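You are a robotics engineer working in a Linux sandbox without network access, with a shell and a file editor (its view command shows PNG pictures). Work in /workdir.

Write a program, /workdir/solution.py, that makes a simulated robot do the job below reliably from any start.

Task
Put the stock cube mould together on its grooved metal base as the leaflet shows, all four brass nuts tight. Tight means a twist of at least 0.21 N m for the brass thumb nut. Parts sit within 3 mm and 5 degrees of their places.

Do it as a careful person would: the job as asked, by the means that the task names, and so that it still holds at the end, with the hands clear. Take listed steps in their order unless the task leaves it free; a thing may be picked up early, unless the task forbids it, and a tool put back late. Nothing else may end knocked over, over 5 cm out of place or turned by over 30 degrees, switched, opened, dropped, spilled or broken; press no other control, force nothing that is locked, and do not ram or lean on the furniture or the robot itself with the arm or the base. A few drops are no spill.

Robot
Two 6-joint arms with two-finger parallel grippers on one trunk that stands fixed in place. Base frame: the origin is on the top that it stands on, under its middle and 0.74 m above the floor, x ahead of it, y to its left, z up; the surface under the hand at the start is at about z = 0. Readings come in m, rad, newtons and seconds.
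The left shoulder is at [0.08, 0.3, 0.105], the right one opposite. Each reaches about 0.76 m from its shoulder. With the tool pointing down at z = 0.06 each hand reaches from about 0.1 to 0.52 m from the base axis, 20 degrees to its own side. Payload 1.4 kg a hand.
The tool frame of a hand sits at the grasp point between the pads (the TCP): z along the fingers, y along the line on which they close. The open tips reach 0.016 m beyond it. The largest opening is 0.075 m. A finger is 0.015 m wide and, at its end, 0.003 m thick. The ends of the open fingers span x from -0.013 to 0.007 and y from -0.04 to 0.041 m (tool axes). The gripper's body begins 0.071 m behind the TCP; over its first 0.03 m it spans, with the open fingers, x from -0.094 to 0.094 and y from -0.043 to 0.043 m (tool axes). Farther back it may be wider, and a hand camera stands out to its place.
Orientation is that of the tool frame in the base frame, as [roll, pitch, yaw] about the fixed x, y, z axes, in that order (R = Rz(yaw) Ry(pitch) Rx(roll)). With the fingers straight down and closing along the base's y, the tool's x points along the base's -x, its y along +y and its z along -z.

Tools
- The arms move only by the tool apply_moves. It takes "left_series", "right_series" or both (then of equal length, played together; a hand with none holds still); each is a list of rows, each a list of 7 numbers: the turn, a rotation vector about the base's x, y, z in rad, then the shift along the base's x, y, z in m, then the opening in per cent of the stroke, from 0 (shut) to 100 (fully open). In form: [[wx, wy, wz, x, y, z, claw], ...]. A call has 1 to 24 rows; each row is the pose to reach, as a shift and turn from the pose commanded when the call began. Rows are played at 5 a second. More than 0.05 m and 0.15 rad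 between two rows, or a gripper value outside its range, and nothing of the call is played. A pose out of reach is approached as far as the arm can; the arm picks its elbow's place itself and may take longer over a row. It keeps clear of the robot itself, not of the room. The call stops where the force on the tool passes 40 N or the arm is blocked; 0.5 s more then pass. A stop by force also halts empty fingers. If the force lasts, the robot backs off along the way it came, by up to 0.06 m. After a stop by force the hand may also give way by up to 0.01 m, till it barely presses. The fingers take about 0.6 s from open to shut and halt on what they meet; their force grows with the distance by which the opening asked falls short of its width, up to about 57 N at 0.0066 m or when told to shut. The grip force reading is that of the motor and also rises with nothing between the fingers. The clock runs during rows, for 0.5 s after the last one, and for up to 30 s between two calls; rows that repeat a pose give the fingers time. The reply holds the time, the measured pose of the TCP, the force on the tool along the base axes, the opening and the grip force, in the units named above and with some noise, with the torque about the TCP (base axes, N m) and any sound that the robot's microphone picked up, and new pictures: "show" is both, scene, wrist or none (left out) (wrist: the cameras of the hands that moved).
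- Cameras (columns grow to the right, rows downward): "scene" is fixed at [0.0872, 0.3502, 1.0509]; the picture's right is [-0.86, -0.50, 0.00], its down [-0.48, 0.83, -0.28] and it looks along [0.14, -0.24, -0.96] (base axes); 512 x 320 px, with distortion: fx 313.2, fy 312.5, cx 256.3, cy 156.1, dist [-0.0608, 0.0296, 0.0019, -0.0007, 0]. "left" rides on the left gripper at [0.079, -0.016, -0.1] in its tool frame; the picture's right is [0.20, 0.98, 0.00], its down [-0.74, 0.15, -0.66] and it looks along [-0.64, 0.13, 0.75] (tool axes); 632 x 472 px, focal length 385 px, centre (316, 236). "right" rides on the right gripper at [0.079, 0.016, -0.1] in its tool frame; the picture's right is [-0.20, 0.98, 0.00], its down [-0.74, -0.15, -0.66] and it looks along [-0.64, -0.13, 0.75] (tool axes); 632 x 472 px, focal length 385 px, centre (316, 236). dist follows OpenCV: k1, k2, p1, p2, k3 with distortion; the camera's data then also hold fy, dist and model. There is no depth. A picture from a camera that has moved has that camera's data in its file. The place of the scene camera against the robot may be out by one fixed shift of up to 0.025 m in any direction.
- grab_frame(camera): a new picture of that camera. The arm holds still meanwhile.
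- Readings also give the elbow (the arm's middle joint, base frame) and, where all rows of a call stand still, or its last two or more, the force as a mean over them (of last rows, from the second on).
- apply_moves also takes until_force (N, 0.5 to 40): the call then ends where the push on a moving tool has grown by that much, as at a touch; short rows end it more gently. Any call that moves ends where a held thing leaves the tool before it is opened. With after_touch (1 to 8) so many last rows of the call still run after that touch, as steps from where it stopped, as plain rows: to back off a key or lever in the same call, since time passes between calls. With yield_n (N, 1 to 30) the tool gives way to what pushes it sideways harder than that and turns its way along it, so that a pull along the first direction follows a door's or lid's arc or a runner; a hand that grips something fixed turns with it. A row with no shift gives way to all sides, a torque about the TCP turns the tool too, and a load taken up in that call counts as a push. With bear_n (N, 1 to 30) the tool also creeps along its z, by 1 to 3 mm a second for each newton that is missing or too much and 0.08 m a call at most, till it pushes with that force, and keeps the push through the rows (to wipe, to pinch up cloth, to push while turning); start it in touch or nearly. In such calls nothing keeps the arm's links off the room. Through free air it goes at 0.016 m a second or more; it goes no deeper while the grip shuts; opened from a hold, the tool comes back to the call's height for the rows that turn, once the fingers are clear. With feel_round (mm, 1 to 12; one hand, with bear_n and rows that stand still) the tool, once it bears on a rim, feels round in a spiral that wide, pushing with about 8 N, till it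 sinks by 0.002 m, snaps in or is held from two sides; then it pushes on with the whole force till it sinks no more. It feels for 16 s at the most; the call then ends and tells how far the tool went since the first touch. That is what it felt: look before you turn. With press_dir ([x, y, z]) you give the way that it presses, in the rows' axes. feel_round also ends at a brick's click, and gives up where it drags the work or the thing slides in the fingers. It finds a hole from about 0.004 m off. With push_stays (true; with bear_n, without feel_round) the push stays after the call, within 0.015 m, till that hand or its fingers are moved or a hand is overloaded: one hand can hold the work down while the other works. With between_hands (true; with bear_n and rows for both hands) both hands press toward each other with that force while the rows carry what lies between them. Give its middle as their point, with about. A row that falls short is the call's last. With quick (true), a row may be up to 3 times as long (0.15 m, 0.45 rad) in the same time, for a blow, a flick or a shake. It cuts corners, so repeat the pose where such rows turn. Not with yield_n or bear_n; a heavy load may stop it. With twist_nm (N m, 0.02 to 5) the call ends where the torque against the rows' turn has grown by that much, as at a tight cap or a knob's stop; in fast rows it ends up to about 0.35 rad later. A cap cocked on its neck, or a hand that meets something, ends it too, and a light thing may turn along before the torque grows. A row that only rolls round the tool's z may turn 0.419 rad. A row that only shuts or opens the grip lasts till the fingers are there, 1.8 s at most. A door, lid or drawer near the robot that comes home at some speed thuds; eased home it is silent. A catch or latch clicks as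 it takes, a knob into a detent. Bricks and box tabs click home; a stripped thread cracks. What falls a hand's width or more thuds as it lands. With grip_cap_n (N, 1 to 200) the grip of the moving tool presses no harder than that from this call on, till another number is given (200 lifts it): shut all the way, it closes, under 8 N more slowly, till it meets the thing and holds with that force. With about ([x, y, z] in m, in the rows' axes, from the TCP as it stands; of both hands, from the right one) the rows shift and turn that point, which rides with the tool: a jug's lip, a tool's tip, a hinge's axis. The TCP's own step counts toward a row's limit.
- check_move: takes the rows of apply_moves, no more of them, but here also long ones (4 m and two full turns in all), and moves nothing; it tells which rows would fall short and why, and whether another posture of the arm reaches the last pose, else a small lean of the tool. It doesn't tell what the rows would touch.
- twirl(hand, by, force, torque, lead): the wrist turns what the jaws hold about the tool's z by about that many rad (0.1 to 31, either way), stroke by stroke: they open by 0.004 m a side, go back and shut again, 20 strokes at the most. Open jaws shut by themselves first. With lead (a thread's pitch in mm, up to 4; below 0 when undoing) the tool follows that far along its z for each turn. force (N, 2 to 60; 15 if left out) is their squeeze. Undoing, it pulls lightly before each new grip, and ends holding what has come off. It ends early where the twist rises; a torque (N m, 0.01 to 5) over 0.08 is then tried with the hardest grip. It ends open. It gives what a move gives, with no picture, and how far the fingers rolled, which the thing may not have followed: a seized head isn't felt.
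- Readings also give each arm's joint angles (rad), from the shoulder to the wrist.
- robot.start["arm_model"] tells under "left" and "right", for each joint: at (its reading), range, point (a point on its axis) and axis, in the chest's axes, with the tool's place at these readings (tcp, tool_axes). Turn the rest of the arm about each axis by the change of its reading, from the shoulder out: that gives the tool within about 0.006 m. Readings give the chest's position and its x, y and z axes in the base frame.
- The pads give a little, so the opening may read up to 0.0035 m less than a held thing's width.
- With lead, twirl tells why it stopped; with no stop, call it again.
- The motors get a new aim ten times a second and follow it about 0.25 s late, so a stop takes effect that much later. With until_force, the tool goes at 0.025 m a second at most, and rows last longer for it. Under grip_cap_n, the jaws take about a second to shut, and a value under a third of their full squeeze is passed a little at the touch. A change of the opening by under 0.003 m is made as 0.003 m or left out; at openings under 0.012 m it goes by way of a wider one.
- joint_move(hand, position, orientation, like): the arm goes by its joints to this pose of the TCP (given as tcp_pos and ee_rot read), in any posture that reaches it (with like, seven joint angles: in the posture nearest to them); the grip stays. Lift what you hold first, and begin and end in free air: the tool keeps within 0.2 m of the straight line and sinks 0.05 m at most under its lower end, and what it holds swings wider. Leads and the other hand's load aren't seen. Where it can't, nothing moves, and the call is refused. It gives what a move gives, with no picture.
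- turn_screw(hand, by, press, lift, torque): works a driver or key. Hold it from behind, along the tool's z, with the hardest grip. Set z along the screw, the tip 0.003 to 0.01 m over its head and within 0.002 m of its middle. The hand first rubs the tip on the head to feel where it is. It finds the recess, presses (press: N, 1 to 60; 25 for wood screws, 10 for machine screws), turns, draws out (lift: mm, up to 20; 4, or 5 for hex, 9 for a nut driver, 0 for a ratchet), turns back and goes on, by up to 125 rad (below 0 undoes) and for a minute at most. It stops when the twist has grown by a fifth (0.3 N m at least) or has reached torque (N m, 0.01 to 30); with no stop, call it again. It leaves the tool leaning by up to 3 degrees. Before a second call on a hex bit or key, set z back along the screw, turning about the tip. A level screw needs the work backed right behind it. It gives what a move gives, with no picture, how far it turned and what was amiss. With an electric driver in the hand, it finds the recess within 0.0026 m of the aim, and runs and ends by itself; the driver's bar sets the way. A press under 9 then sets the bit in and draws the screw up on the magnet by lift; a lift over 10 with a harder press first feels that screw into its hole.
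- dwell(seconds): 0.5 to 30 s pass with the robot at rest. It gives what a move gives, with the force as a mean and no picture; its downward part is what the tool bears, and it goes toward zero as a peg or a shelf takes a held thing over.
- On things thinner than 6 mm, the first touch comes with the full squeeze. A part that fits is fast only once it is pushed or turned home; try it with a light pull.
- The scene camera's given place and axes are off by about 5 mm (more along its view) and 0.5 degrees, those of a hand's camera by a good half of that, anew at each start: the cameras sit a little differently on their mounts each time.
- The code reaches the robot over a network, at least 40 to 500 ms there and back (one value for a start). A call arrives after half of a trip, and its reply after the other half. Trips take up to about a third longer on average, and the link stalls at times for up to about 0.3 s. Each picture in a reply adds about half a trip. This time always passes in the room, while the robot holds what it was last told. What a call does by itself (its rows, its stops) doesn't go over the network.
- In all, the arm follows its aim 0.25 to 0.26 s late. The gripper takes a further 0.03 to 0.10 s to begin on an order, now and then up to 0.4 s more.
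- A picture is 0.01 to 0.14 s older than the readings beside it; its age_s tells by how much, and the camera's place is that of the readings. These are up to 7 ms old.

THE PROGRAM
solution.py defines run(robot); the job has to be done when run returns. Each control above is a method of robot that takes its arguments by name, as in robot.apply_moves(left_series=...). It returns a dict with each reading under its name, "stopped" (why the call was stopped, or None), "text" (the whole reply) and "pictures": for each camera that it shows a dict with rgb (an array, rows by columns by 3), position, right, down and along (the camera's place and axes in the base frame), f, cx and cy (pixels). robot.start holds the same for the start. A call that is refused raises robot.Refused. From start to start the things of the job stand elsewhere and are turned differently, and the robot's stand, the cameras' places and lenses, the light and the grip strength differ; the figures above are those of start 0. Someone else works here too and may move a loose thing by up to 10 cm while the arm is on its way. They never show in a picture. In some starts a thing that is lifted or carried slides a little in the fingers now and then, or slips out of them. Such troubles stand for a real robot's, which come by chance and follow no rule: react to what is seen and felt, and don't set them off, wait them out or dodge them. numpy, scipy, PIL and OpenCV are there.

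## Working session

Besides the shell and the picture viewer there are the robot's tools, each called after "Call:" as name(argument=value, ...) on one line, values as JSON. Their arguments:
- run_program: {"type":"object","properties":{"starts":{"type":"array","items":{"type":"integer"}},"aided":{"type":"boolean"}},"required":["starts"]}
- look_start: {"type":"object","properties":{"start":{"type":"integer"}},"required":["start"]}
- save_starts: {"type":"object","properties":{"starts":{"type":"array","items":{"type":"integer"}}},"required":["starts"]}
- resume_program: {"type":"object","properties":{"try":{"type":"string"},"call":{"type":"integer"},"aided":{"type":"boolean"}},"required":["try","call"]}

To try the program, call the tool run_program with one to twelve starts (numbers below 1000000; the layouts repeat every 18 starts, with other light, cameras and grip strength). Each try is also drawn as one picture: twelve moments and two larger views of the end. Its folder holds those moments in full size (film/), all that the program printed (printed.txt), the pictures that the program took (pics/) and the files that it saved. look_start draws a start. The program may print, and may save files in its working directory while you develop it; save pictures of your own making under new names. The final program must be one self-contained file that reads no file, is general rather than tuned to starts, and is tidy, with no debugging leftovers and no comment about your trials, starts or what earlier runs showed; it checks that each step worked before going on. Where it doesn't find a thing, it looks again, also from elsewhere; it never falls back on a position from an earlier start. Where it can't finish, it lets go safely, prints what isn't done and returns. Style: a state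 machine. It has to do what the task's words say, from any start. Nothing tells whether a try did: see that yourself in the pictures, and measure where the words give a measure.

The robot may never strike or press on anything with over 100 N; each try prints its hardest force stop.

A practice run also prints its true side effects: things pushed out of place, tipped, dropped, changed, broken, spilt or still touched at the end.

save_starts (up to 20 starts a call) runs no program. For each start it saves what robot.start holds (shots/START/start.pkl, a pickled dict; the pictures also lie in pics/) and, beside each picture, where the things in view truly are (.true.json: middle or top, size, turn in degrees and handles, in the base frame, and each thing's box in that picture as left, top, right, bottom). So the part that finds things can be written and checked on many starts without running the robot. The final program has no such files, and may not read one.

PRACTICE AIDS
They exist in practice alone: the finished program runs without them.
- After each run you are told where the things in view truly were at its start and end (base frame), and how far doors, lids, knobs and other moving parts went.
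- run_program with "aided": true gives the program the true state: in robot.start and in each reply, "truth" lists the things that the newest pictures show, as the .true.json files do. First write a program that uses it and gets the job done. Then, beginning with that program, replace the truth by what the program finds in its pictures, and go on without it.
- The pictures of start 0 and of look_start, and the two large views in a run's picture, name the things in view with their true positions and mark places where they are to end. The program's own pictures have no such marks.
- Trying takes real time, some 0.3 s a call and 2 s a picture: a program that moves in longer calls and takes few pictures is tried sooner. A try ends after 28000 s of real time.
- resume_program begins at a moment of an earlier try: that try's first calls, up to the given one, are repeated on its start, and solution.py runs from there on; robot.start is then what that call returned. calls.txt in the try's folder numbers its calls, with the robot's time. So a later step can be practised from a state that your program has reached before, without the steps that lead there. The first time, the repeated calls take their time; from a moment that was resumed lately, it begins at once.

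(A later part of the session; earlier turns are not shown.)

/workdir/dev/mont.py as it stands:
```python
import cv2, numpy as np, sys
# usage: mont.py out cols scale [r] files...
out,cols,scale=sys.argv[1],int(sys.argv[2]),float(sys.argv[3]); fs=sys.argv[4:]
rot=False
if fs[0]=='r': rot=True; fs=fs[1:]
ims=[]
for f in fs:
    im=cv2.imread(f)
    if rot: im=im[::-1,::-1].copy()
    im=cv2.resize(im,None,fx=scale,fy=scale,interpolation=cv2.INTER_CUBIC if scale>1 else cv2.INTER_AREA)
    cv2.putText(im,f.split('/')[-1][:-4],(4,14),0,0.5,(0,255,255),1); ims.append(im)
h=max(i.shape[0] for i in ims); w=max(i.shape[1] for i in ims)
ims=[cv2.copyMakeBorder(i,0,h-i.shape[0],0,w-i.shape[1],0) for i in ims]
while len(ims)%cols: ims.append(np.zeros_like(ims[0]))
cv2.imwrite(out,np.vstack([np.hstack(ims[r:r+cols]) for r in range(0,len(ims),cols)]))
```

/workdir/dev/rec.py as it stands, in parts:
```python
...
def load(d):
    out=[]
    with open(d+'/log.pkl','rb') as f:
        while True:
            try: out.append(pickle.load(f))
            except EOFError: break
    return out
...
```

Call:
run_program(starts=[0,1,2,3,4,5,6,7,8], aided=true)

```text
start 0: the program ran to its end; ended at 35 s after 29 calls; force stops 0; side effects: none; picture: runs/013_start0/film.png
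truly, at the start (base frame, m): mould base middle [0.371, 0.114, 0.039], turned -95.0 degrees; long slat middle [0.19, 0.41, 0.025], turned -126.0 degrees; long slat middle [0.214, 0.392, 0.025], turned -126.0 degrees; long slat middle [0.238, 0.375, 0.025], turned -126.0 degrees; long slat middle [0.263, 0.357, 0.025], turned -126.0 degrees; cross slat middle [0.451, 0.484, 0.021], turned 2.0 degrees; cross slat middle [0.452, 0.452, 0.021], turned 2.0 degrees; cross slat middle [0.454, 0.421, 0.021], turned 2.0 degrees; cross slat middle [0.455, 0.389, 0.021], turned 2.0 degrees; cross slat middle [0.456, 0.357, 0.021], turned 2.0 degrees; cross slat middle [0.457, 0.325, 0.021], turned 2.0 degrees; mould lid middle [0.409, -0.16, 0.018], turned -89.0 degrees; clamp bar middle [0.272, -0.346, 0.006], turned -10.0 degrees; clamp bar middle [0.157, -0.202, 0.006], turned -84.0 degrees; brass thumb nut middle [0.508, 0.071, 0.008], turned -82.0 degrees; brass thumb nut middle [0.281, -0.148, 0.008], turned -86.0 degrees
truly, at the end (base frame, m): mould base middle [0.371, 0.114, 0.039], turned -95.0 degrees; long slat middle [0.19, 0.41, 0.025], turned -126.0 degrees; long slat middle [0.214, 0.392, 0.025], turned -126.0 degrees; long slat middle [0.238, 0.375, 0.025], turned -126.0 degrees; long slat middle [0.263, 0.357, 0.025], turned -126.0 degrees; cross slat middle [0.451, 0.484, 0.021], turned 2.0 degrees; cross slat middle [0.452, 0.452, 0.021], turned 2.0 degrees; cross slat middle [0.454, 0.421, 0.021], turned 2.0 degrees; cross slat middle [0.455, 0.389, 0.021], turned 2.0 degrees; cross slat middle [0.456, 0.357, 0.021], turned 2.0 degrees; cross slat middle [0.457, 0.325, 0.021], turned 2.0 degrees; mould lid middle [0.409, -0.16, 0.018], turned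 -89.0 degrees; clamp bar middle [0.272, -0.346, 0.006], turned -10.0 degrees; clamp bar middle [0.157, -0.202, 0.006], turned -84.0 degrees; brass thumb nut middle [0.508, 0.071, 0.008], turned -82.0 degrees; brass thumb nut middle [0.281, -0.148, 0.008], turned -86.0 degrees
cal left 0.86
cal right 0.93
left -1.3 [-1.  -0.4 -0.7 14.1  7.5  0.8] [1297.3 -360.5 1994.1 1492.4 1574.2   -3.5]
left -0.87 [  0.6   0.9   1.5 -15.8 -17.4   1.6] [ 873.3 -326.  1987.7 1503.3 1567.6    1.6]
left -0.43 [-0.5 -0.9 -0.  -0.3 11.1 -2.5] [ 428.3 -355.4 1994.6 1492.4 1575.7    0.8]
left 0.0 [ 1.   0.6  0.5  1.7 -3.3  0.9] [   1.9 -348.1 1994.2 1498.8 1569.1    0.9]
left 0.43 [ 0.5 -2.2  0.1 -4.3 -7.1 -2.2] [-436.3 -340.8 1988.2 1498.8 1577.7   -4.1]
left 0.87 [-1.2  1.2 -1.  -2.9  4.7  4.1] [-861.1 -351.1 1988.7 1498.8 1569.1    4.8]
right -1.3 [-12.4  17.5   3.7  52.2 -13.  128.6] [1170.8 -349.4 2017.8 1526.7 1575.7   -0.4]
right -0.87 [ -2.8 -10.4  -1.4 -22.1   1.9  13.6] [ 879.7 -325.  1967.5 1480.9 1558.3   23.4]
right -0.43 [ -3.6  -6.1  -0.1   7.7 -13.   -2.9] [ 453.6 -311.2 1969.3 1498.5 1572.    20.7]
right 0.0 [-2.4 -5.   0.3  8.5 -5.8  0.4] [  35.3 -332.3 1983.1 1496.9 1579.1   35.7]
right 0.43 [-1.6 -5.8  0.5  6.9 -1.3  2.2] [-390.6 -351.7 1995.1 1496.9 1577.7   41.6]
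right 0.87 [-2.8 -6.1  0.2 -7.2 -5.4 -9.3] [-833.9 -349.2 1994.3 1505.5 1570.    26.8]

start 1: the program ran to its end; ended at 41 s after 29 calls; force stops 0; side effects: none; picture: runs/013_start1/film.png
truly, at the start (base frame, m): mould base middle [0.273, 0.11, 0.039], turned -80.0 degrees; long slat middle [0.253, 0.41, 0.025], turned -97.0 degrees; long slat middle [0.283, 0.406, 0.025], turned -97.0 degrees; long slat middle [0.313, 0.402, 0.025], turned -97.0 degrees; long slat middle [0.343, 0.398, 0.025], turned -97.0 degrees; cross slat middle [0.495, 0.466, 0.021], turned -10.0 degrees; cross slat middle [0.49, 0.434, 0.021], turned -10.0 degrees; cross slat middle [0.484, 0.403, 0.021], turned -10.0 degrees; cross slat middle [0.478, 0.372, 0.021], turned -10.0 degrees; cross slat middle [0.472, 0.341, 0.021], turned -10.0 degrees; cross slat middle [0.466, 0.309, 0.021], turned -10.0 degrees; mould lid middle [0.448, -0.138, 0.018], turned -88.0 degrees; clamp bar middle [0.303, -0.173, 0.006], turned -68.0 degrees; clamp bar middle [0.2, -0.197, 0.006], turned 87.0 degrees; brass thumb nut middle [0.151, -0.16, 0.008], turned -172.0 degrees; brass thumb nut middle [0.505, -0.284, 0.008], turned 36.0 degrees
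truly, at the end (base frame, m): mould base middle [0.273, 0.11, 0.039], turned -80.0 degrees; long slat middle [0.253, 0.41, 0.025], turned -97.0 degrees; long slat middle [0.283, 0.406, 0.025], turned -97.0 degrees; long slat middle [0.313, 0.402, 0.025], turned -97.0 degrees; long slat middle [0.343, 0.398, 0.025], turned -97.0 degrees; cross slat middle [0.495, 0.466, 0.021], turned -10.0 degrees; cross slat middle [0.49, 0.434, 0.021], turned -10.0 degrees; cross slat middle [0.484, 0.403, 0.021], turned -10.0 degrees; cross slat middle [0.478, 0.372, 0.021], turned -10.0 degrees; cross slat middle [0.472, 0.341, 0.021], turned -10.0 degrees; cross slat middle [0.466, 0.309, 0.021], turned -10.0 degrees; mould lid middle [0.448, -0.138, 0.018], turned -88.0 degrees; clamp bar middle [0.303, -0.173, 0.006], turned -68.0 degrees; clamp bar middle [0.2, -0.197, 0.006], turned 87.0 degrees; brass thumb nut middle [0.428, 0.1, 0.008], turned 48.0 degrees; brass thumb nut middle [0.494, 0.019, 0.008], turned -141.0 degrees
cal left 0.9
cal right 0.93
left -1.3 [ 0.   1.4  0.3 18.6 12.3 -9. ] [1306.3 -360.5 1996.8 1484.3 1577.9   15.2]
left -0.87 [  0.9  -1.9   3.1 -26.1 -19.5  14.9] [ 872.4 -327.4 1996.4 1505.1 1572.8  -12.5]
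left -0.43 [-1.7  1.2 -1.3 11.4 20.7 -2.7] [ 429.6 -359.  1989.2 1487.8 1569.1    2.3]
left 0.0 [  1.4  -1.9   0.2  -6.9 -17.   -2.1] [  -5.  -336.9 1987.9 1507.6 1577.7   -2.8]
left 0.43 [-2.5  0.6 -1.5 -2.8 18.6 -1.6] [-426.7 -353.9 1985.9 1491.5 1565.7    4.9]
left 0.87 [  1.9  -0.1   0.2   7.6 -10.8   2.5] [-874.8 -340.  1989.4 1505.  1574.2   -7.3]
right -1.3 [ 1.7  6.8 -1.2  5.6  3.5  0.8] [1303.6 -368.7 2000.4 1514.4 1575.7    4.4]
right -0.87 [ -1.1  -3.    2.2  13.1 -11.9  -2.4] [ 876.2 -320.9 1985.6 1494.6 1570.1    3.8]
right -0.43 [ 0.1  0.1 -0.6 -4.1  2.5  3.6] [ 426.4 -350.3 1989.5 1498.4 1568.1    0.1]
right 0.0 [ 0.7 -0.4  0.1  6.9 -6.5 -0.6] [   8.7 -343.8 1990.1 1501.8 1577.7    8.1]
right 0.43 [  1.1   1.6  -0.4   1.6  11.  -12.8] [-440.5 -357.  1993.4 1494.5 1567.5  -23.3]
right 0.87 [  1.1  -1.7   0.3 -10.6 -10.8  -2. ] [-866.9 -341.3 1990.9 1507.1 1572.2    1.2]

start 2: the program ran to its end; ended at 34 s after 29 calls; force stops 0; side effects: none; picture: runs/013_start2/film.png
truly, at the start (base frame, m): mould base middle [0.382, 0.056, 0.039], turned -89.0 degrees; long slat middle [0.234, 0.298, 0.025], turned -80.0 degrees; long slat middle [0.264, 0.304, 0.025], turned -80.0 degrees; long slat middle [0.293, 0.309, 0.025], turned -80.0 degrees; long slat middle [0.323, 0.314, 0.025], turned -80.0 degrees; cross slat middle [0.476, 0.392, 0.021], turned 5.0 degrees; cross slat middle [0.479, 0.361, 0.021], turned 5.0 degrees; cross slat middle [0.482, 0.329, 0.021], turned 5.0 degrees; cross slat middle [0.484, 0.297, 0.021], turned 5.0 degrees; cross slat middle [0.487, 0.266, 0.021], turned 5.0 degrees; cross slat middle [0.489, 0.234, 0.021], turned 5.0 degrees; mould lid middle [0.444, -0.179, 0.018], turned -92.0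 degrees; clamp bar middle [0.346, -0.185, 0.006], turned -90.0 degrees; clamp bar middle [0.305, -0.371, 0.006], turned 3.0 degrees; brass thumb nut middle [0.235, -0.019, 0.008], turned -177.0 degrees; brass thumb nut middle [0.29, -0.096, 0.008], turned -164.0 degrees
truly, at the end (base frame, m): mould base middle [0.382, 0.056, 0.039], turned -89.0 degrees; long slat middle [0.234, 0.298, 0.025], turned -80.0 degrees; long slat middle [0.264, 0.304, 0.025], turned -80.0 degrees; long slat middle [0.293, 0.309, 0.025], turned -80.0 degrees; long slat middle [0.323, 0.314, 0.025], turned -80.0 degrees; cross slat middle [0.476, 0.392, 0.021], turned 5.0 degrees; cross slat middle [0.479, 0.361, 0.021], turned 5.0 degrees; cross slat middle [0.482, 0.329, 0.021], turned 5.0 degrees; cross slat middle [0.484, 0.297, 0.021], turned 5.0 degrees; cross slat middle [0.487, 0.266, 0.021], turned 5.0 degrees; cross slat middle [0.489, 0.234, 0.021], turned 5.0 degrees; mould lid middle [0.444, -0.179, 0.018], turned -92.0 degrees; clamp bar middle [0.346, -0.185, 0.006], turned -90.0 degrees; clamp bar middle [0.305, -0.371, 0.006], turned 3.0 degrees; brass thumb nut middle [0.235, -0.019, 0.008], turned -177.0 degrees; brass thumb nut middle [0.29, -0.096, 0.008], turned -164.0 degrees
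cal left 0.89
cal right 0.94
left -1.3 [  2.4 -13.1   2.5 -43.1 -11.   13.2] [1297.6 -360.  2018.8 1527.3 1572.2  -15.6]
left -0.87 [-3.8  5.5 -3.6  8.   8.5 -6.3] [ 873.5 -329.9 1964.  1495.9 1572.3    9.8]
left -0.43 [-0.9 -0.9 -1.2  3.9 28.6  1.3] [ 431.4 -368.9 1995.9 1487.  1579.2    0. ]
left 0.0 [  0.3  -0.6   0.1  -0.3 -13.3  -1.7] [  -3.6 -336.7 1987.8 1503.8 1571.1   -1.9]
left 0.43 [-1.7  0.7 -0.1 -4.   8.2 -5.4] [-423.5 -350.4 1991.8 1491.  1571.1   11.8]
left 0.87 [ 1.7  1.3  1.9 15.1 -8.5  4.8] [-874.4 -341.2 1998.6 1501.3 1567.7   -9.2]
right -1.3 [ 1.2  3.8 -1.   1.1  4.8  7. ] [1303.3 -361.7 1996.4 1506.7 1575.7   10.4]
right -0.87 [ -1.9  -2.3   2.1   6.8 -10.  -14.9] [ 871.1 -326.6 1988.5 1491.4 1567.7  -13.8]
right -0.43 [ 1.2  0.8 -1.1  4.4  3.2  7.9] [ 431.9 -352.8 1990.4 1502.8 1576.2    9.7]
right 0.0 [-1.6 -0.   0.8 -3.2 -0.9 -7.9] [  -1.  -340.6 1990.6 1492.5 1567.6   -8.9]
right 0.43 [ 1.4 -0.5 -0.7  1.9  0.9 13.1] [-432.8 -353.7 1992.5 1501.2 1572.2   10.4]
right 0.87 [-0.2  2.5  0.8  5.   1.1 -9.3] [-873.4 -343.8 1991.6 1489.3 1573.2  -12.7]

start 3: the program ran to its end; ended at 42 s after 29 calls; force stops 0; side effects: none; picture: runs/013_start3/film.png
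truly, at the start (base frame, m): mould base middle [0.374, 0.001, 0.039], turned 97.0 degrees; long slat middle [0.216, 0.298, 0.025], turned -105.0 degrees; long slat middle [0.245, 0.291, 0.025], turned -105.0 degrees; long slat middle [0.274, 0.283, 0.025], turned -105.0 degrees; long slat middle [0.303, 0.275, 0.025], turned -105.0 degrees; cross slat middle [0.429, 0.376, 0.021], turned 24.0 degrees; cross slat middle [0.442, 0.346, 0.021], turned 24.0 degrees; cross slat middle [0.455, 0.317, 0.021], turned 24.0 degrees; cross slat middle [0.468, 0.288, 0.021], turned 24.0 degrees; cross slat middle [0.48, 0.259, 0.021], turned 24.0 degrees; cross slat middle [0.493, 0.23, 0.021], turned 24.0 degrees; mould lid middle [0.44, -0.253, 0.018], turned -88.0 degrees; clamp bar middle [0.177, 0.07, 0.006], turned -130.0 degrees; clamp bar middle [0.305, -0.466, 0.006], turned 58.0 degrees; brass thumb nut middle [0.028, -0.128, 0.008], turned 74.0 degrees; brass thumb nut middle [0.215, -0.159, 0.008], turned -175.0 degrees
truly, at the end (base frame, m): mould base middle [0.374, 0.001, 0.039], turned 97.0 degrees; long slat middle [0.216, 0.298, 0.025], turned -105.0 degrees; long slat middle [0.245, 0.291, 0.025], turned -105.0 degrees; long slat middle [0.274, 0.283, 0.025], turned -105.0 degrees; long slat middle [0.303, 0.275, 0.025], turned -105.0 degrees; cross slat middle [0.429, 0.376, 0.021], turned 24.0 degrees; cross slat middle [0.442, 0.346, 0.021], turned 24.0 degrees; cross slat middle [0.455, 0.317, 0.021], turned 24.0 degrees; cross slat middle [0.468, 0.288, 0.021], turned 24.0 degrees; cross slat middle [0.48, 0.259, 0.021], turned 24.0 degrees; cross slat middle [0.493, 0.23, 0.021], turned 24.0 degrees; mould lid middle [0.44, -0.253, 0.018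], turned -88.0 degrees; clamp bar middle [0.305, -0.466, 0.006], turned 58.0 degrees; brass thumb nut middle [0.028, -0.128, 0.008], turned 74.0 degrees; brass thumb nut middle [0.215, -0.159, 0.008], turned -175.0 degrees; brass thumb nut middle [0.175, -0.229, 0.008], turned -100.0 degrees
cal left 0.89
cal right 0.95
left -1.3 [ 0.3  0.8  1.2 16.1  4.3  5.8] [1304.5 -359.4 1999.6 1484.7 1570.7   -1.3]
left -0.87 [  0.3  -1.4   2.3 -18.8  -4.9  -7.1] [ 872.3 -337.1 1996.1 1500.2 1579.1    9.5]
left -0.43 [-0.3  0.1 -0.7  6.3  6.  -0.1] [ 427.2 -351.9 1988.8 1496.6 1567.6   -2.7]
left 0.0 [-0.5 -1.9 -0.8 -6.9 -3.3 -4.1] [  -4.8 -341.2 1983.6 1502.5 1577.7   -0.8]
left 0.43 [-1.7  0.7 -0.8 -1.3 10.6  1.6] [-424.7 -350.2 1986.8 1494.7 1567.6    3.8]
left 0.87 [ 1.  -1.   0.1  7.5 -8.1  5.1] [-875.1 -336.3 1985.4 1503.5 1572.3  -10.2]
right -1.3 [ 0.8  2.8 -0.3 -2.4  2.1 -0.7] [1301.8 -359.6 1996.  1502.2 1572.2    1.1]
right -0.87 [-1.3 -1.4  1.1  7.7 -0.1  8.2] [ 872.3 -334.3 1987.1 1494.8 1575.7   10.5]
right -0.43 [ 1.5  1.4 -0.1  5.  -1.6  2.6] [ 429.8 -350.3 1992.  1503.4 1574.7    2.4]
right 0.0 [-1.  -0.3  1.2  0.3 -2.3 -6.9] [   4.3 -341.3 1991.5 1493.7 1571.1   -2.6]
right 0.43 [ 1.7 -1.1 -1.1  1.7  2.9  9. ] [-429.9 -356.  1990.5 1503.7 1571.1    9.2]
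right 0.87 [-1.2  1.6  0.8  5.2  4.  -5.2] [-868.8 -345.2 1990.6 1489.6 1571.1   -4. ]

start 4: the program ran to its end; ended at 46 s after 29 calls; force stops 0; side effects: none; picture: runs/013_start4/film.png
truly, at the start (base frame, m): mould base middle [0.381, -0.075, 0.039], turned -96.0 degrees; long slat middle [0.21, 0.207, 0.025], turned -103.0 degrees; long slat middle [0.239, 0.2, 0.025], turned -103.0 degrees; long slat middle [0.268, 0.194, 0.025], turned -103.0 degrees; long slat middle [0.297, 0.187, 0.025], turned -103.0 degrees; cross slat middle [0.434, 0.276, 0.021], turned 4.0 degrees; cross slat middle [0.436, 0.244, 0.021], turned 4.0 degrees; cross slat middle [0.438, 0.213, 0.021], turned 4.0 degrees; cross slat middle [0.44, 0.181, 0.021], turned 4.0 degrees; cross slat middle [0.442, 0.149, 0.021], turned 4.0 degrees; cross slat middle [0.444, 0.117, 0.021], turned 4.0 degrees; mould lid middle [0.436, -0.331, 0.018], turned -75.0 degrees; clamp bar middle [0.237, -0.338, 0.006], turned -87.0 degrees; clamp bar middle [0.3, -0.368, 0.006], turned -85.0 degrees; brass thumb nut middle [0.168, -0.183, 0.008], turned 141.0 degrees; brass thumb nut middle [0.188, -0.097, 0.008], turned 27.0 degrees
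truly, at the end (base frame, m): mould base middle [0.381, -0.075, 0.039], turned -96.0 degrees; long slat middle [0.21, 0.207, 0.025], turned -103.0 degrees; long slat middle [0.239, 0.2, 0.025], turned -103.0 degrees; long slat middle [0.268, 0.194, 0.025], turned -103.0 degrees; cross slat middle [0.434, 0.276, 0.021], turned 4.0 degrees; cross slat middle [0.436, 0.244, 0.021], turned 4.0 degrees; cross slat middle [0.438, 0.213, 0.021], turned 4.0 degrees; cross slat middle [0.44, 0.181, 0.021], turned 4.0 degrees; cross slat middle [0.442, 0.149, 0.021], turned 4.0 degrees; cross slat middle [0.444, 0.117, 0.021], turned 4.0 degrees; mould lid middle [0.436, -0.331, 0.018], turned -75.0 degrees; clamp bar middle [0.237, -0.338, 0.006], turned -87.0 degrees; clamp bar middle [0.3, -0.368, 0.006], turned -85.0 degrees; brass thumb nut middle [0.097, -0.433, 0.008], turned 80.0 degrees; brass thumb nut middle [0.262, -0.511, 0.008], turned -2.0 degrees; slat holder middle [0.254, 0.197, 0.008], turned -103.0 degrees
cal left 0.93
cal right 0.91
left -1.3 [-0.2 -5.2 -0.1  1.4  3.4 14.4] [1297.1 -367.4 2002.  1504.7 1573.7  -17.3]
left -0.87 [ -2.    3.3   1.9   3.   -1.7 -11.3] [ 867.5 -334.5 1989.2 1485.7 1567.6    8.8]
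left -0.43 [ 0.2 -1.4 -1.4 -0.9  1.5 -1.1] [ 424.4 -349.6 1986.  1504.2 1572.2   -4.5]
left 0.0 [-1.2 -1.   0.4 -8.4 -2.9 -9.2] [  -0.  -339.7 1987.5 1496.7 1579.2    9.2]
left 0.43 [ 2.9  2.  -1.2 -3.2  2.7  7.3] [-423.1 -362.3 1994.2 1505.9 1572.6   -0.4]
left 0.87 [ 0.5 -2.7  2.1 -0.5  4.6  3.8] [-883.8 -344.2 1996.1 1486.4 1567.6  -17.6]
right -1.3 [ 1.6 -2.2  2.8 -7.  -8.1  4.8] [1302.  -346.  1999.7 1483.2 1561.1    6.8]
right -0.87 [ 1.   2.7 -0.7  4.7  2.5 -4.9] [ 870.5 -354.3 1991.9 1505.9 1575.7   -4.4]
right -0.43 [-1.4 -1.6  1.5  1.1 -6.4 -0.8] [ 433.4 -334.3 1988.8 1493.4 1569.1    2.6]
right 0.0 [ 0.6  1.4 -1.1  6.9  2.6 -0.3] [  -0.9 -350.4 1986.9 1502.5 1577.7   -1.2]
right 0.43 [-2.2  0.4  0.7 -5.4  4.2 -2.1] [-432.4 -340.  1987.9 1492.2 1564.1   -4.5]
right 0.87 [ 2.7  0.  -1.2  2.8  0.5  7.2] [-882.2 -354.3 1989.1 1504.3 1572.2   -5. ]

start 5: the program crashed; ended at 1 s after 2 calls; force stops 0; side effects: none; picture: runs/013_start5/film.png
truly, at the start (base frame, m): mould base middle [0.326, 0.222, 0.039], turned -88.0 degrees; long slat middle [0.202, 0.47, 0.025], turned -66.0 degrees; long slat middle [0.229, 0.482, 0.025], turned -66.0 degrees; long slat middle [0.257, 0.494, 0.025], turned -66.0 degrees; long slat middle [0.284, 0.506, 0.025], turned -66.0 degrees; cross slat middle [0.445, 0.574, 0.021], turned 15.0 degrees; cross slat middle [0.453, 0.543, 0.021], turned 15.0 degrees; cross slat middle [0.461, 0.512, 0.021], turned 15.0 degrees; cross slat middle [0.47, 0.482, 0.021], turned 15.0 degrees; cross slat middle [0.478, 0.451, 0.021], turned 15.0 degrees; cross slat middle [0.487, 0.42, 0.021], turned 15.0 degrees; mould lid middle [0.456, -0.008, 0.018], turned -90.0 degrees; clamp bar middle [0.351, -0.047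, 0.006], turned -89.0 degrees; clamp bar middle [0.208, -0.026, 0.006], turned 166.0 degrees; brass thumb nut middle [0.226, 0.044, 0.008], turned -119.0 degrees; brass thumb nut middle [0.107, 0.153, 0.008], turned -117.0 degrees
truly, at the end (base frame, m): mould base middle [0.326, 0.222, 0.039], turned -88.0 degrees; long slat middle [0.202, 0.47, 0.025], turned -66.0 degrees; long slat middle [0.229, 0.482, 0.025], turned -66.0 degrees; long slat middle [0.257, 0.494, 0.025], turned -66.0 degrees; long slat middle [0.284, 0.506, 0.025], turned -66.0 degrees; cross slat middle [0.445, 0.574, 0.021], turned 15.0 degrees; cross slat middle [0.453, 0.543, 0.021], turned 15.0 degrees; cross slat middle [0.461, 0.512, 0.021], turned 15.0 degrees; cross slat middle [0.47, 0.482, 0.021], turned 15.0 degrees; cross slat middle [0.478, 0.451, 0.021], turned 15.0 degrees; cross slat middle [0.487, 0.42, 0.021], turned 15.0 degrees; mould lid middle [0.456, -0.008, 0.018], turned -90.0 degrees; clamp bar middle [0.351, -0.047, 0.006], turned -89.0 degrees; clamp bar middle [0.208, -0.026, 0.006], turned 166.0 degrees; brass thumb nut middle [0.226, 0.044, 0.008], turned -119.0 degrees; brass thumb nut middle [0.107, 0.153, 0.008], turned -117.0 degrees
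cal left 0.91
cal right 0.92
Traceback (most recent call last):
  File "solution.py", line 10, in run
    if i==0: h.go(raised(h.pose(),0.02)); h.follow([h.posture(stance(0))])
                                          ~~~~~~~~^^^^^^^^^^^^^^^^^^^^^^^^
  File "/workdir/dev/core.py", line 981, in follow
    return self.play(changes, claws, **options)
           ~~~~~~~~~^^^^^^^^^^^^^^^^^^^^^^^^^^^
  File "/workdir/dev/core.py", line 937, in play
    self.read(self.robot.apply_moves(**{self.side + "_series": series}, **options))
              ~~~~~~~~~~~~~~~~~~~~~~^^^^^^^^^^^^^^^^^^^^^^^^^^^^^^^^^^^^^^^^^^^^^^
  File "/workdir/dev/rec.py", line 18, in call
    try: r=getattr(s._r,name)(**kw)
           ~~~~~~~~~~~~~~~~~~^^^^^^
Refused: row 1 steps farther than a row can; nothing moved

start 6: the program ran to its end; ended at 36 s after 29 calls; force stops 0; side effects: none; picture: runs/013_start6/film.png
truly, at the start (base frame, m): mould base middle [0.388, -0.183, 0.039], turned -89.0 degrees; long slat middle [0.138, -0.01, 0.025], turned -106.0 degrees; long slat middle [0.167, -0.018, 0.025], turned -106.0 degrees; long slat middle [0.196, -0.027, 0.025], turned -106.0 degrees; long slat middle [0.225, -0.035, 0.025], turned -106.0 degrees; cross slat middle [0.447, 0.17, 0.021], turned 5.0 degrees; cross slat middle [0.449, 0.139, 0.021], turned 5.0 degrees; cross slat middle [0.452, 0.107, 0.021], turned 5.0 degrees; cross slat middle [0.455, 0.075, 0.021], turned 5.0 degrees; cross slat middle [0.458, 0.044, 0.021], turned 5.0 degrees; cross slat middle [0.461, 0.012, 0.021], turned 5.0 degrees; mould lid middle [0.453, -0.435, 0.018], turned -90.0 degrees; clamp bar middle [0.338, -0.435, 0.006], turned -94.0 degrees; clamp bar middle [0.288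, -0.452, 0.006], turned -92.0 degrees; brass thumb nut middle [0.232, -0.182, 0.008], turned -122.0 degrees; brass thumb nut middle [0.226, -0.435, 0.008], turned -44.0 degrees
truly, at the end (base frame, m): mould base middle [0.388, -0.183, 0.039], turned -89.0 degrees; long slat middle [0.138, -0.01, 0.025], turned -106.0 degrees; long slat middle [0.167, -0.018, 0.025], turned -106.0 degrees; long slat middle [0.196, -0.027, 0.025], turned -106.0 degrees; long slat middle [0.225, -0.035, 0.025], turned -106.0 degrees; cross slat middle [0.447, 0.17, 0.021], turned 5.0 degrees; cross slat middle [0.449, 0.139, 0.021], turned 5.0 degrees; cross slat middle [0.452, 0.107, 0.021], turned 5.0 degrees; cross slat middle [0.455, 0.075, 0.021], turned 5.0 degrees; cross slat middle [0.458, 0.044, 0.021], turned 5.0 degrees; cross slat middle [0.461, 0.012, 0.021], turned 5.0 degrees; mould lid middle [0.453, -0.435, 0.018], turned -90.0 degrees; clamp bar middle [0.338, -0.435, 0.006], turned -94.0 degrees; clamp bar middle [0.288, -0.452, 0.006], turned -92.0 degrees; brass thumb nut middle [0.232, -0.182, 0.008], turned -122.0 degrees; brass thumb nut middle [0.226, -0.435, 0.008], turned -44.0 degrees
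cal left 0.96
cal right 0.97
left -1.3 [ 1.3  0.4 -1.5 22.4 -3.8  6.7] [1300.3 -363.9 1992.3 1492.6 1561.    -6.3]
left -0.87 [ -0.9  -0.4   2.2 -28.  -12.6 -13.7] [ 869.2 -320.9 1988.6 1503.5 1579.    13.1]
left -0.43 [ 2.9 -0.3  2.4  1.9 -3.5  7.9] [ 434.6 -356.5 2007.3 1493.3 1567.6   -3.3]
left 0.0 [ 1.5 -0.4  1.3 -3.4 -8.5 -8.8] [  -1.3 -345.6 1997.1 1498.6 1574.2    7.5]
left 0.43 [-0.4  0.1 -0.6  8.1 -5.3  8.8] [-431.1 -337.7 1984.2 1503.3 1565.7   -9.9]
left 0.87 [ 0.3 -0.7 -0.8 -7.2 -3.  -4.8] [-868.6 -348.  1987.9 1498.1 1577.7    6.2]
right -1.3 [  0.4   7.6   2.2  12.4   0.1 -12.5] [1296.7 -365.9 2013.8 1505.6 1574.3  -15.8]
right -0.87 [-0.3 -2.4 -0.2 -4.9  4.5 16.9] [ 873.4 -344.8 1987.6 1492.2 1571.2   20.3]
right -0.43 [ 2.2  0.6 -2.4 -5.6  8.1  0.6] [ 430.1 -362.5 1989.5 1504.9 1569.1    0.7]
right 0.0 [-1.   0.4  1.   5.4 -3.9  0.9] [   2.1 -340.4 1991.4 1494.5 1576.2    3.1]
right 0.43 [ 3.1 -1.9 -0.4 -9.   1.3 -1.8] [-435.3 -358.2 1997.  1505.3 1562.1   -7.1]
right 0.87 [-1.   1.6  1.4 -5.6 -2.6 11.8] [-875.9 -335.4 1990.3 1492.6 1569.2    5.9]

start 7: the program ran to its end; ended at 47 s after 29 calls; force stops 0; side effects: none; picture: runs/013_start7/film.png
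truly, at the start (base frame, m): mould base middle [0.39, -0.193, 0.039], turned -97.0 degrees; long slat middle [0.16, 0.068, 0.025], turned -97.0 degrees; long slat middle [0.19, 0.065, 0.025], turned -97.0 degrees; long slat middle [0.22, 0.061, 0.025], turned -97.0 degrees; long slat middle [0.25, 0.058, 0.025], turned -97.0 degrees; cross slat middle [0.465, 0.166, 0.021], turned 17.0 degrees; cross slat middle [0.474, 0.136, 0.021], turned 17.0 degrees; cross slat middle [0.483, 0.105, 0.021], turned 17.0 degrees; cross slat middle [0.493, 0.075, 0.021], turned 17.0 degrees; cross slat middle [0.502, 0.045, 0.021], turned 17.0 degrees; mould lid middle [0.402, -0.46, 0.018], turned -81.0 degrees; clamp bar middle [0.154, -0.241, 0.006], turned -86.0 degrees; clamp bar middle [0.285, -0.441, 0.006], turned -90.0 degrees; brass thumb nut middle [0.224, -0.207, 0.008], turned 120.0 degrees; brass thumb nut middle [0.163, -0.44, 0.008], turned -103.0 degrees; brass thumb nut middle [0.118, -0.527, 0.008], turned 44.0 degrees
truly, at the end (base frame, m): mould base middle [0.39, -0.193, 0.039], turned -97.0 degrees; long slat middle [0.22, 0.061, 0.025], turned -97.0 degrees; long slat middle [0.25, 0.058, 0.025], turned -97.0 degrees; cross slat middle [0.465, 0.166, 0.021], turned 17.0 degrees; cross slat middle [0.474, 0.136, 0.021], turned 17.0 degrees; cross slat middle [0.483, 0.105, 0.021], turned 17.0 degrees; cross slat middle [0.493, 0.075, 0.021], turned 17.0 degrees; cross slat middle [0.502, 0.045, 0.021], turned 17.0 degrees; cross slat middle [0.511, 0.014, 0.021], turned 17.0 degrees; mould lid middle [0.402, -0.46, 0.018], turned -81.0 degrees; clamp bar middle [0.154, -0.241, 0.006], turned -86.0 degrees; clamp bar middle [0.285, -0.441, 0.006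], turned -90.0 degrees; brass thumb nut middle [0.163, -0.44, 0.008], turned -103.0 degrees; brass thumb nut middle [0.118, -0.527, 0.008], turned 44.0 degrees; brass thumb nut middle [0.24, -0.359, 0.008], turned -3.0 degrees; slat holder middle [0.205, 0.063, 0.008], turned -97.0 degrees
cal left 0.94
cal right 0.91
left -1.3 [  3.1 -11.6   1.4 -34.1  -0.5   2.3] [1308.2 -364.7 2015.  1524.3 1579.2    6. ]
left -0.87 [-2.   2.9  0.9 -1.6 -5.6 -2.6] [ 868.2 -330.  1985.5 1491.  1567.6    0.8]
left -0.43 [ 0.1  0.9 -2.   2.  12.3  1.5] [ 438.2 -355.5 1987.1 1497.9 1574.2    6.7]
left 0.0 [  2.7  -1.4   0.6   1.8 -19.8  -9.2] [ -11.7 -340.3 1993.5 1508.2 1569.1   -2.5]
left 0.43 [ 1.4  1.  -1.4 -7.  -1.3 -8.4] [-423.8 -354.4 1990.6 1503.7 1577.7   14.6]
left 0.87 [-0.8  0.5  1.8  7.9 -2.5  9.8] [-865.5 -340.7 1996.2 1493.8 1567.6   -5.3]
right -1.3 [ 0.3  2.4 -1.4 -5.4  5.  -6.9] [1302.7 -360.6 1993.8 1502.  1574.2   -4.3]
right -0.87 [-1.7 -1.7  1.1  6.1 -7.4  4.7] [ 866.2 -329.9 1987.  1493.9 1569.1    0.9]
right -0.43 [ 0.3  0.7 -1.   5.1  0.7  5.5] [ 430.1 -346.9 1988.  1502.  1575.7    5.5]
right 0.0 [-1.1 -0.8 -0.3 -3.2 10.1  0.2] [   1.4 -351.2 1991.5 1491.2 1567.6    1.6]
right 0.43 [  2.8   0.7   1.    2.2 -11.8   2.7] [-434.2 -347.2 1997.6 1501.  1577.7   -1.5]
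right 0.87 [-1.9  0.4  0.6 -2.2  4.3 -3.9] [-867.  -342.2 1990.9 1491.8 1566.1   -0.9]

start 8: the program ran to its end; ended at 44 s after 29 calls; force stops 0; side effects: none; picture: runs/013_start8/film.png
truly, at the start (base frame, m): mould base middle [0.307, 0.084, 0.039], turned -87.0 degrees; long slat middle [0.155, 0.33, 0.025], turned -78.0 degrees; long slat middle [0.185, 0.336, 0.025], turned -78.0 degrees; long slat middle [0.214, 0.342, 0.025], turned -78.0 degrees; long slat middle [0.243, 0.348, 0.025], turned -78.0 degrees; cross slat middle [0.4, 0.402, 0.021], turned 11.0 degrees; cross slat middle [0.406, 0.371, 0.021], turned 11.0 degrees; cross slat middle [0.412, 0.34, 0.021], turned 11.0 degrees; cross slat middle [0.418, 0.309, 0.021], turned 11.0 degrees; cross slat middle [0.424, 0.277, 0.021], turned 11.0 degrees; cross slat middle [0.43, 0.246, 0.021], turned 11.0 degrees; mould lid middle [0.403, -0.185, 0.018], turned -90.0 degrees; clamp bar middle [0.303, -0.174, 0.006], turned -90.0 degrees; clamp bar middle [0.168, -0.162, 0.006], turned -9.0 degrees; brass thumb nut middle [0.239, -0.076, 0.008], turned -1.0 degrees; brass thumb nut middle [0.129, -0.245, 0.008], turned -67.0 degrees
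truly, at the end (base frame, m): mould base middle [0.307, 0.084, 0.039], turned -87.0 degrees; long slat middle [0.155, 0.33, 0.025], turned -78.0 degrees; long slat middle [0.185, 0.336, 0.025], turned -78.0 degrees; long slat middle [0.214, 0.342, 0.025], turned -78.0 degrees; long slat middle [0.243, 0.348, 0.025], turned -78.0 degrees; cross slat middle [0.4, 0.402, 0.021], turned 11.0 degrees; cross slat middle [0.406, 0.371, 0.021], turned 11.0 degrees; cross slat middle [0.412, 0.34, 0.021], turned 11.0 degrees; cross slat middle [0.418, 0.309, 0.021], turned 11.0 degrees; cross slat middle [0.424, 0.277, 0.021], turned 11.0 degrees; cross slat middle [0.43, 0.246, 0.021], turned 11.0 degrees; mould lid middle [0.403, -0.185, 0.018], turned -90.0 degrees; clamp bar middle [0.303, -0.174, 0.006], turned -90.0 degrees; clamp bar middle [0.168, -0.162, 0.006], turned -9.0 degrees; brass thumb nut middle [0.239, -0.076, 0.008], turned -1.0 degrees; brass thumb nut middle [0.129, -0.245, 0.008], turned -67.0 degrees
cal left 0.94
cal right 0.95
left -1.3 [ -1.9   4.5  -0.8  14.6   7.6 -11.3] [1296.6 -342.2 1982.4 1485.3 1574.3    7.9]
left -0.87 [ 2.6 -2.5 -0.2  1.3 -3.1  8.1] [ 870.8 -359.5 1998.8 1503.3 1567.6   -7.3]
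left -0.43 [ -1.6   0.1   1.  -11.8  -5.4   5.7] [ 435.7 -333.3 1988.4 1496.3 1579.2    0. ]
left 0.0 [-0.2  0.4  0.3  3.2  3.1  2.9] [  -0.1 -349.  1993.3 1494.2 1567.6   -2.9]
left 0.43 [ 0.1 -0.6 -0.6 -6.2 -2.9  0.7] [-427.1 -345.8 1988.3 1499.2 1577.7    2.2]
left 0.87 [-1.7 -1.8 -0.6  1.3 10.2  6.8] [-875.7 -341.9 1984.9 1493.2 1562.1  -12.5]
right -1.3 [  0.3  -5.4   0.5 -24.6   7.2  13.8] [1306.9 -350.7 1991.8 1474.9 1571.5   20.7]
right -0.87 [  0.7   4.    4.   23.8 -13.7 -17.9] [ 868.1 -338.8 2007.4 1500.  1576.   -19.7]
right -0.43 [ 0.9  0.5 -0.  -1.3  8.6  3.7] [ 431.1 -358.1 1997.  1494.3 1573.2    4.8]
right 0.0 [-0.2  0.6  0.8  0.3 -8.  -6.4] [  -1.4 -339.8 1991.5 1497.9 1571.1   -7.8]
right 0.43 [-1.1  0.3 -1.8  4.   7.9  7.1] [-430.1 -349.4 1984.2 1497.9 1571.1    7. ]
right 0.87 [ 1.  -0.4  1.7 -8.1 -7.3 -0.8] [-871.8 -342.  1997.1 1497.3 1571.1   -2.6]
```

```bash
cd /workdir/dev; python3 - <<'E'
from rec import *
np.set_printoptions(precision=3,suppress=True,linewidth=200)
for st,side,ns in ((0,'right',range(15,22)),(2,'left',range(1,7))):
    L=load(f'../runs/013_start{st}')
    for n,name,kw,r,dt in L:
        if n in ns:
            s=kw.get(side+'_series'); print(n,len(s),np.array(s[-1]),np.array(r[side+'_joint angles']),r['clock'],r['stopped'],np.array(r[side+'_force']))
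            ex=[l for l in r['text'].split('\n') if not l.startswith(('left','right','chest','clock'))]
            if ex: print(ex)
E
cd ../runs/013_start0/im; python3 ../../../dev/mont.py /workdir/dev/a.png 4 0.7 r $(ls *left* *right* | grep -v 0000)
```

```text
15 1 [  0.     -0.025   0.     -0.002  -0.      0.025 100.   ] [0.007 0.466 0.    1.18  1.524 1.557 0.009] 18.6 None [-2.   0.7 -1.9]
16 5 [ -0.023  -0.032   0.002  -0.199  -0.008   0.003 100.   ] [-0.003 -0.349  0.     1.986  1.454  1.569 -0.003] 20.2 None [0.6 0.5 2.5]
17 10 [ -0.064   0.076   1.296  -0.104   0.119   0.    100.   ] [ 1.173 -0.349  0.     2.018  1.525  1.578  0.   ] 23.1 None [ 1.  -1.9  0. ]
18 1 [  0.   0.   0.   0.   0.   0. 100.] [ 1.173 -0.349  0.     2.018  1.527  1.578  0.   ] 23.9 None [ 0.5 -1.8 -0.9]
19 3 [  0.099  -0.016  -0.313   0.042   0.004   0.006 100.   ] [ 0.88  -0.325  0.     1.967  1.48   1.557  0.024] 25.3 None [-0.2 -0.3  1. ]
20 1 [  0.   0.   0.   0.   0.   0. 100.] [ 0.878 -0.325  0.     1.967  1.48   1.557  0.024] 26.1 None [ 0.  -0.1  0.1]
21 4 [ -0.065   0.024  -0.415   0.033  -0.06   -0.004 100.   ] [ 0.452 -0.311  0.     1.97   1.497  1.574  0.021] 27.6 None [1.  1.3 1.4]
1 1 [  0.      0.013  -0.     -0.001   0.      0.02  100.   ] [0.009 0.445 0.    1.227 1.501 1.56  0.014] 1.2 None [-1.5  0.5 -1.8]
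2 5 [  0.021  -0.056  -0.005  -0.195   0.008   0.015 100.   ] [-0.002 -0.347  0.     1.984  1.464  1.574 -0.002] 2.8 None [1.3 0.7 1.2]
3 10 [  0.041   0.056  -1.31   -0.104  -0.121   0.002 100.   ] [ 1.295 -0.365  0.     2.018  1.529  1.573 -0.016] 5.3 None [ 0.9  1.7 -1. ]
4 1 [  0.   0.   0.   0.   0.   0. 100.] [ 1.3   -0.36   0.     2.018  1.529  1.573 -0.016] 6.1 None [ 0.8  2.1 -1.4]
5 4 [ -0.073  -0.037   0.448   0.06    0.007   0.004 100.   ] [ 0.876 -0.33   0.     1.963  1.496  1.573  0.01 ] 7.5 None [-1.  -0.8 -0.1]
6 1 [  0.   0.   0.   0.   0.   0. 100.] [ 0.871 -0.33   0.     1.963  1.496  1.574  0.01 ] 8.3 None [-0.7 -0.5 -1. ]
```

View /workdir/dev/a.png

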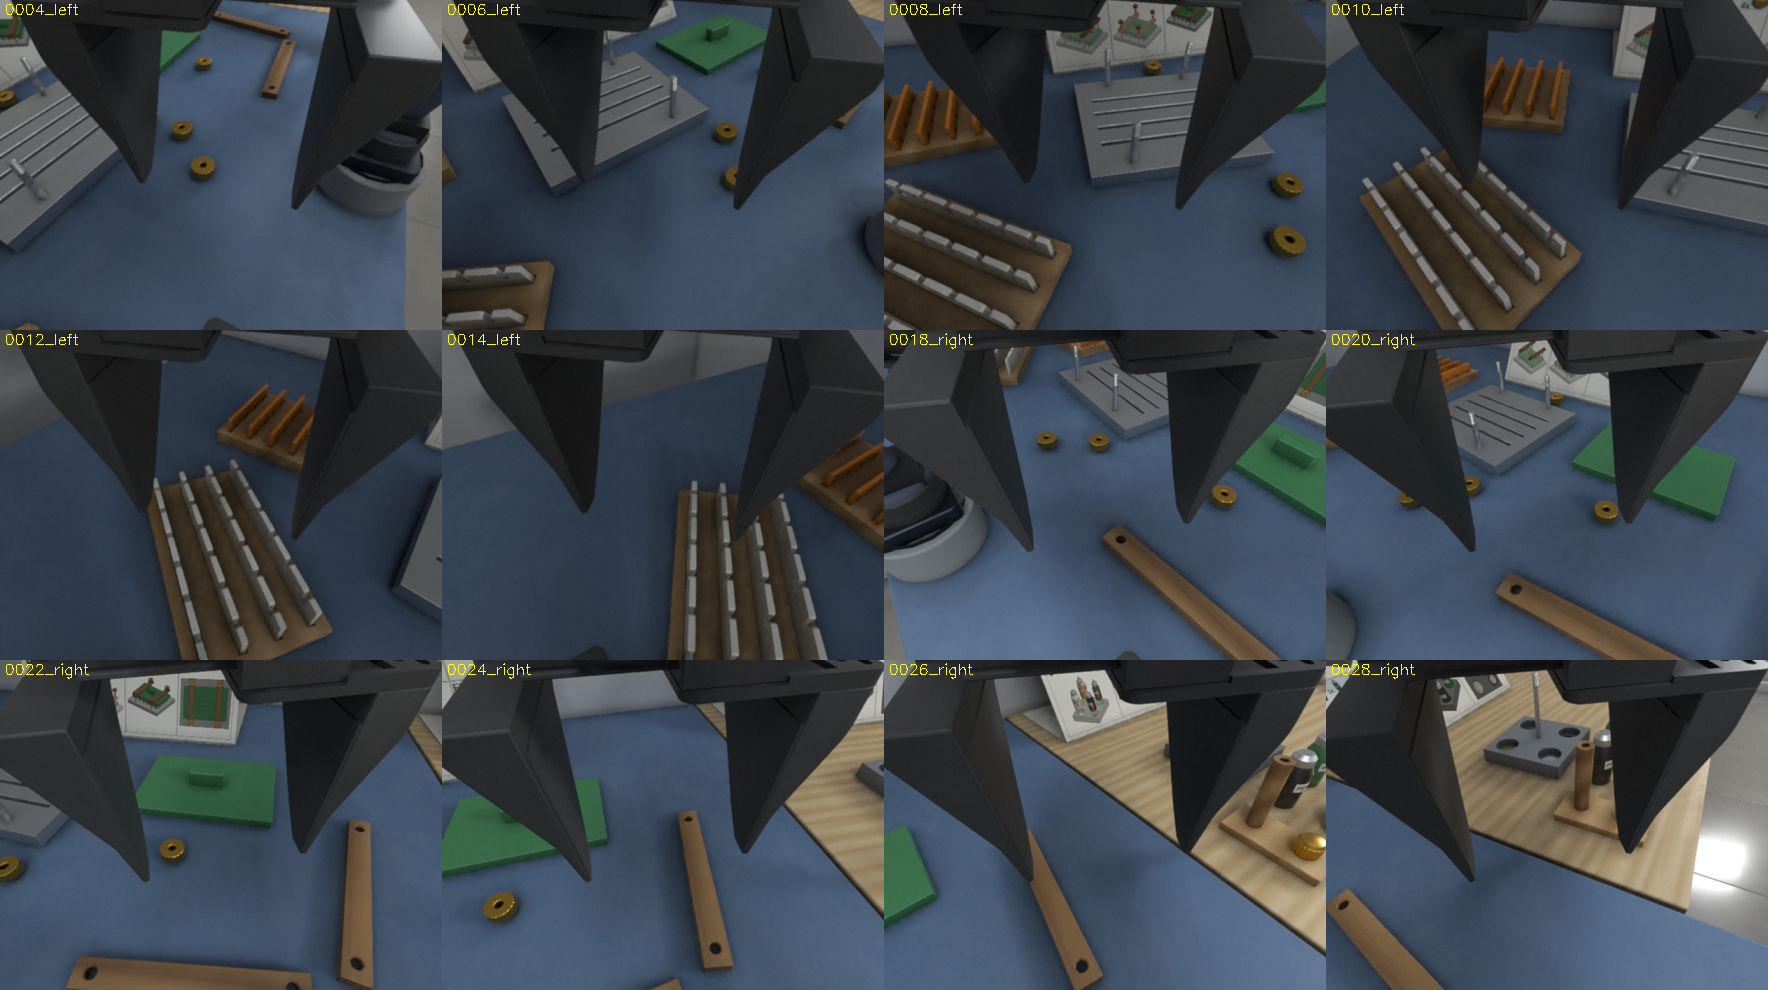

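```bash
cd /workdir/runs; for i in 0 1 3 4 7 8; do cp 013_start$i/im/0029_scene.png /tmp/s$i.png; done; python3 ../dev/mont.py /workdir/dev/a.png 3 1.2 /tmp/s[013478].png
```

```text
(no output)
```

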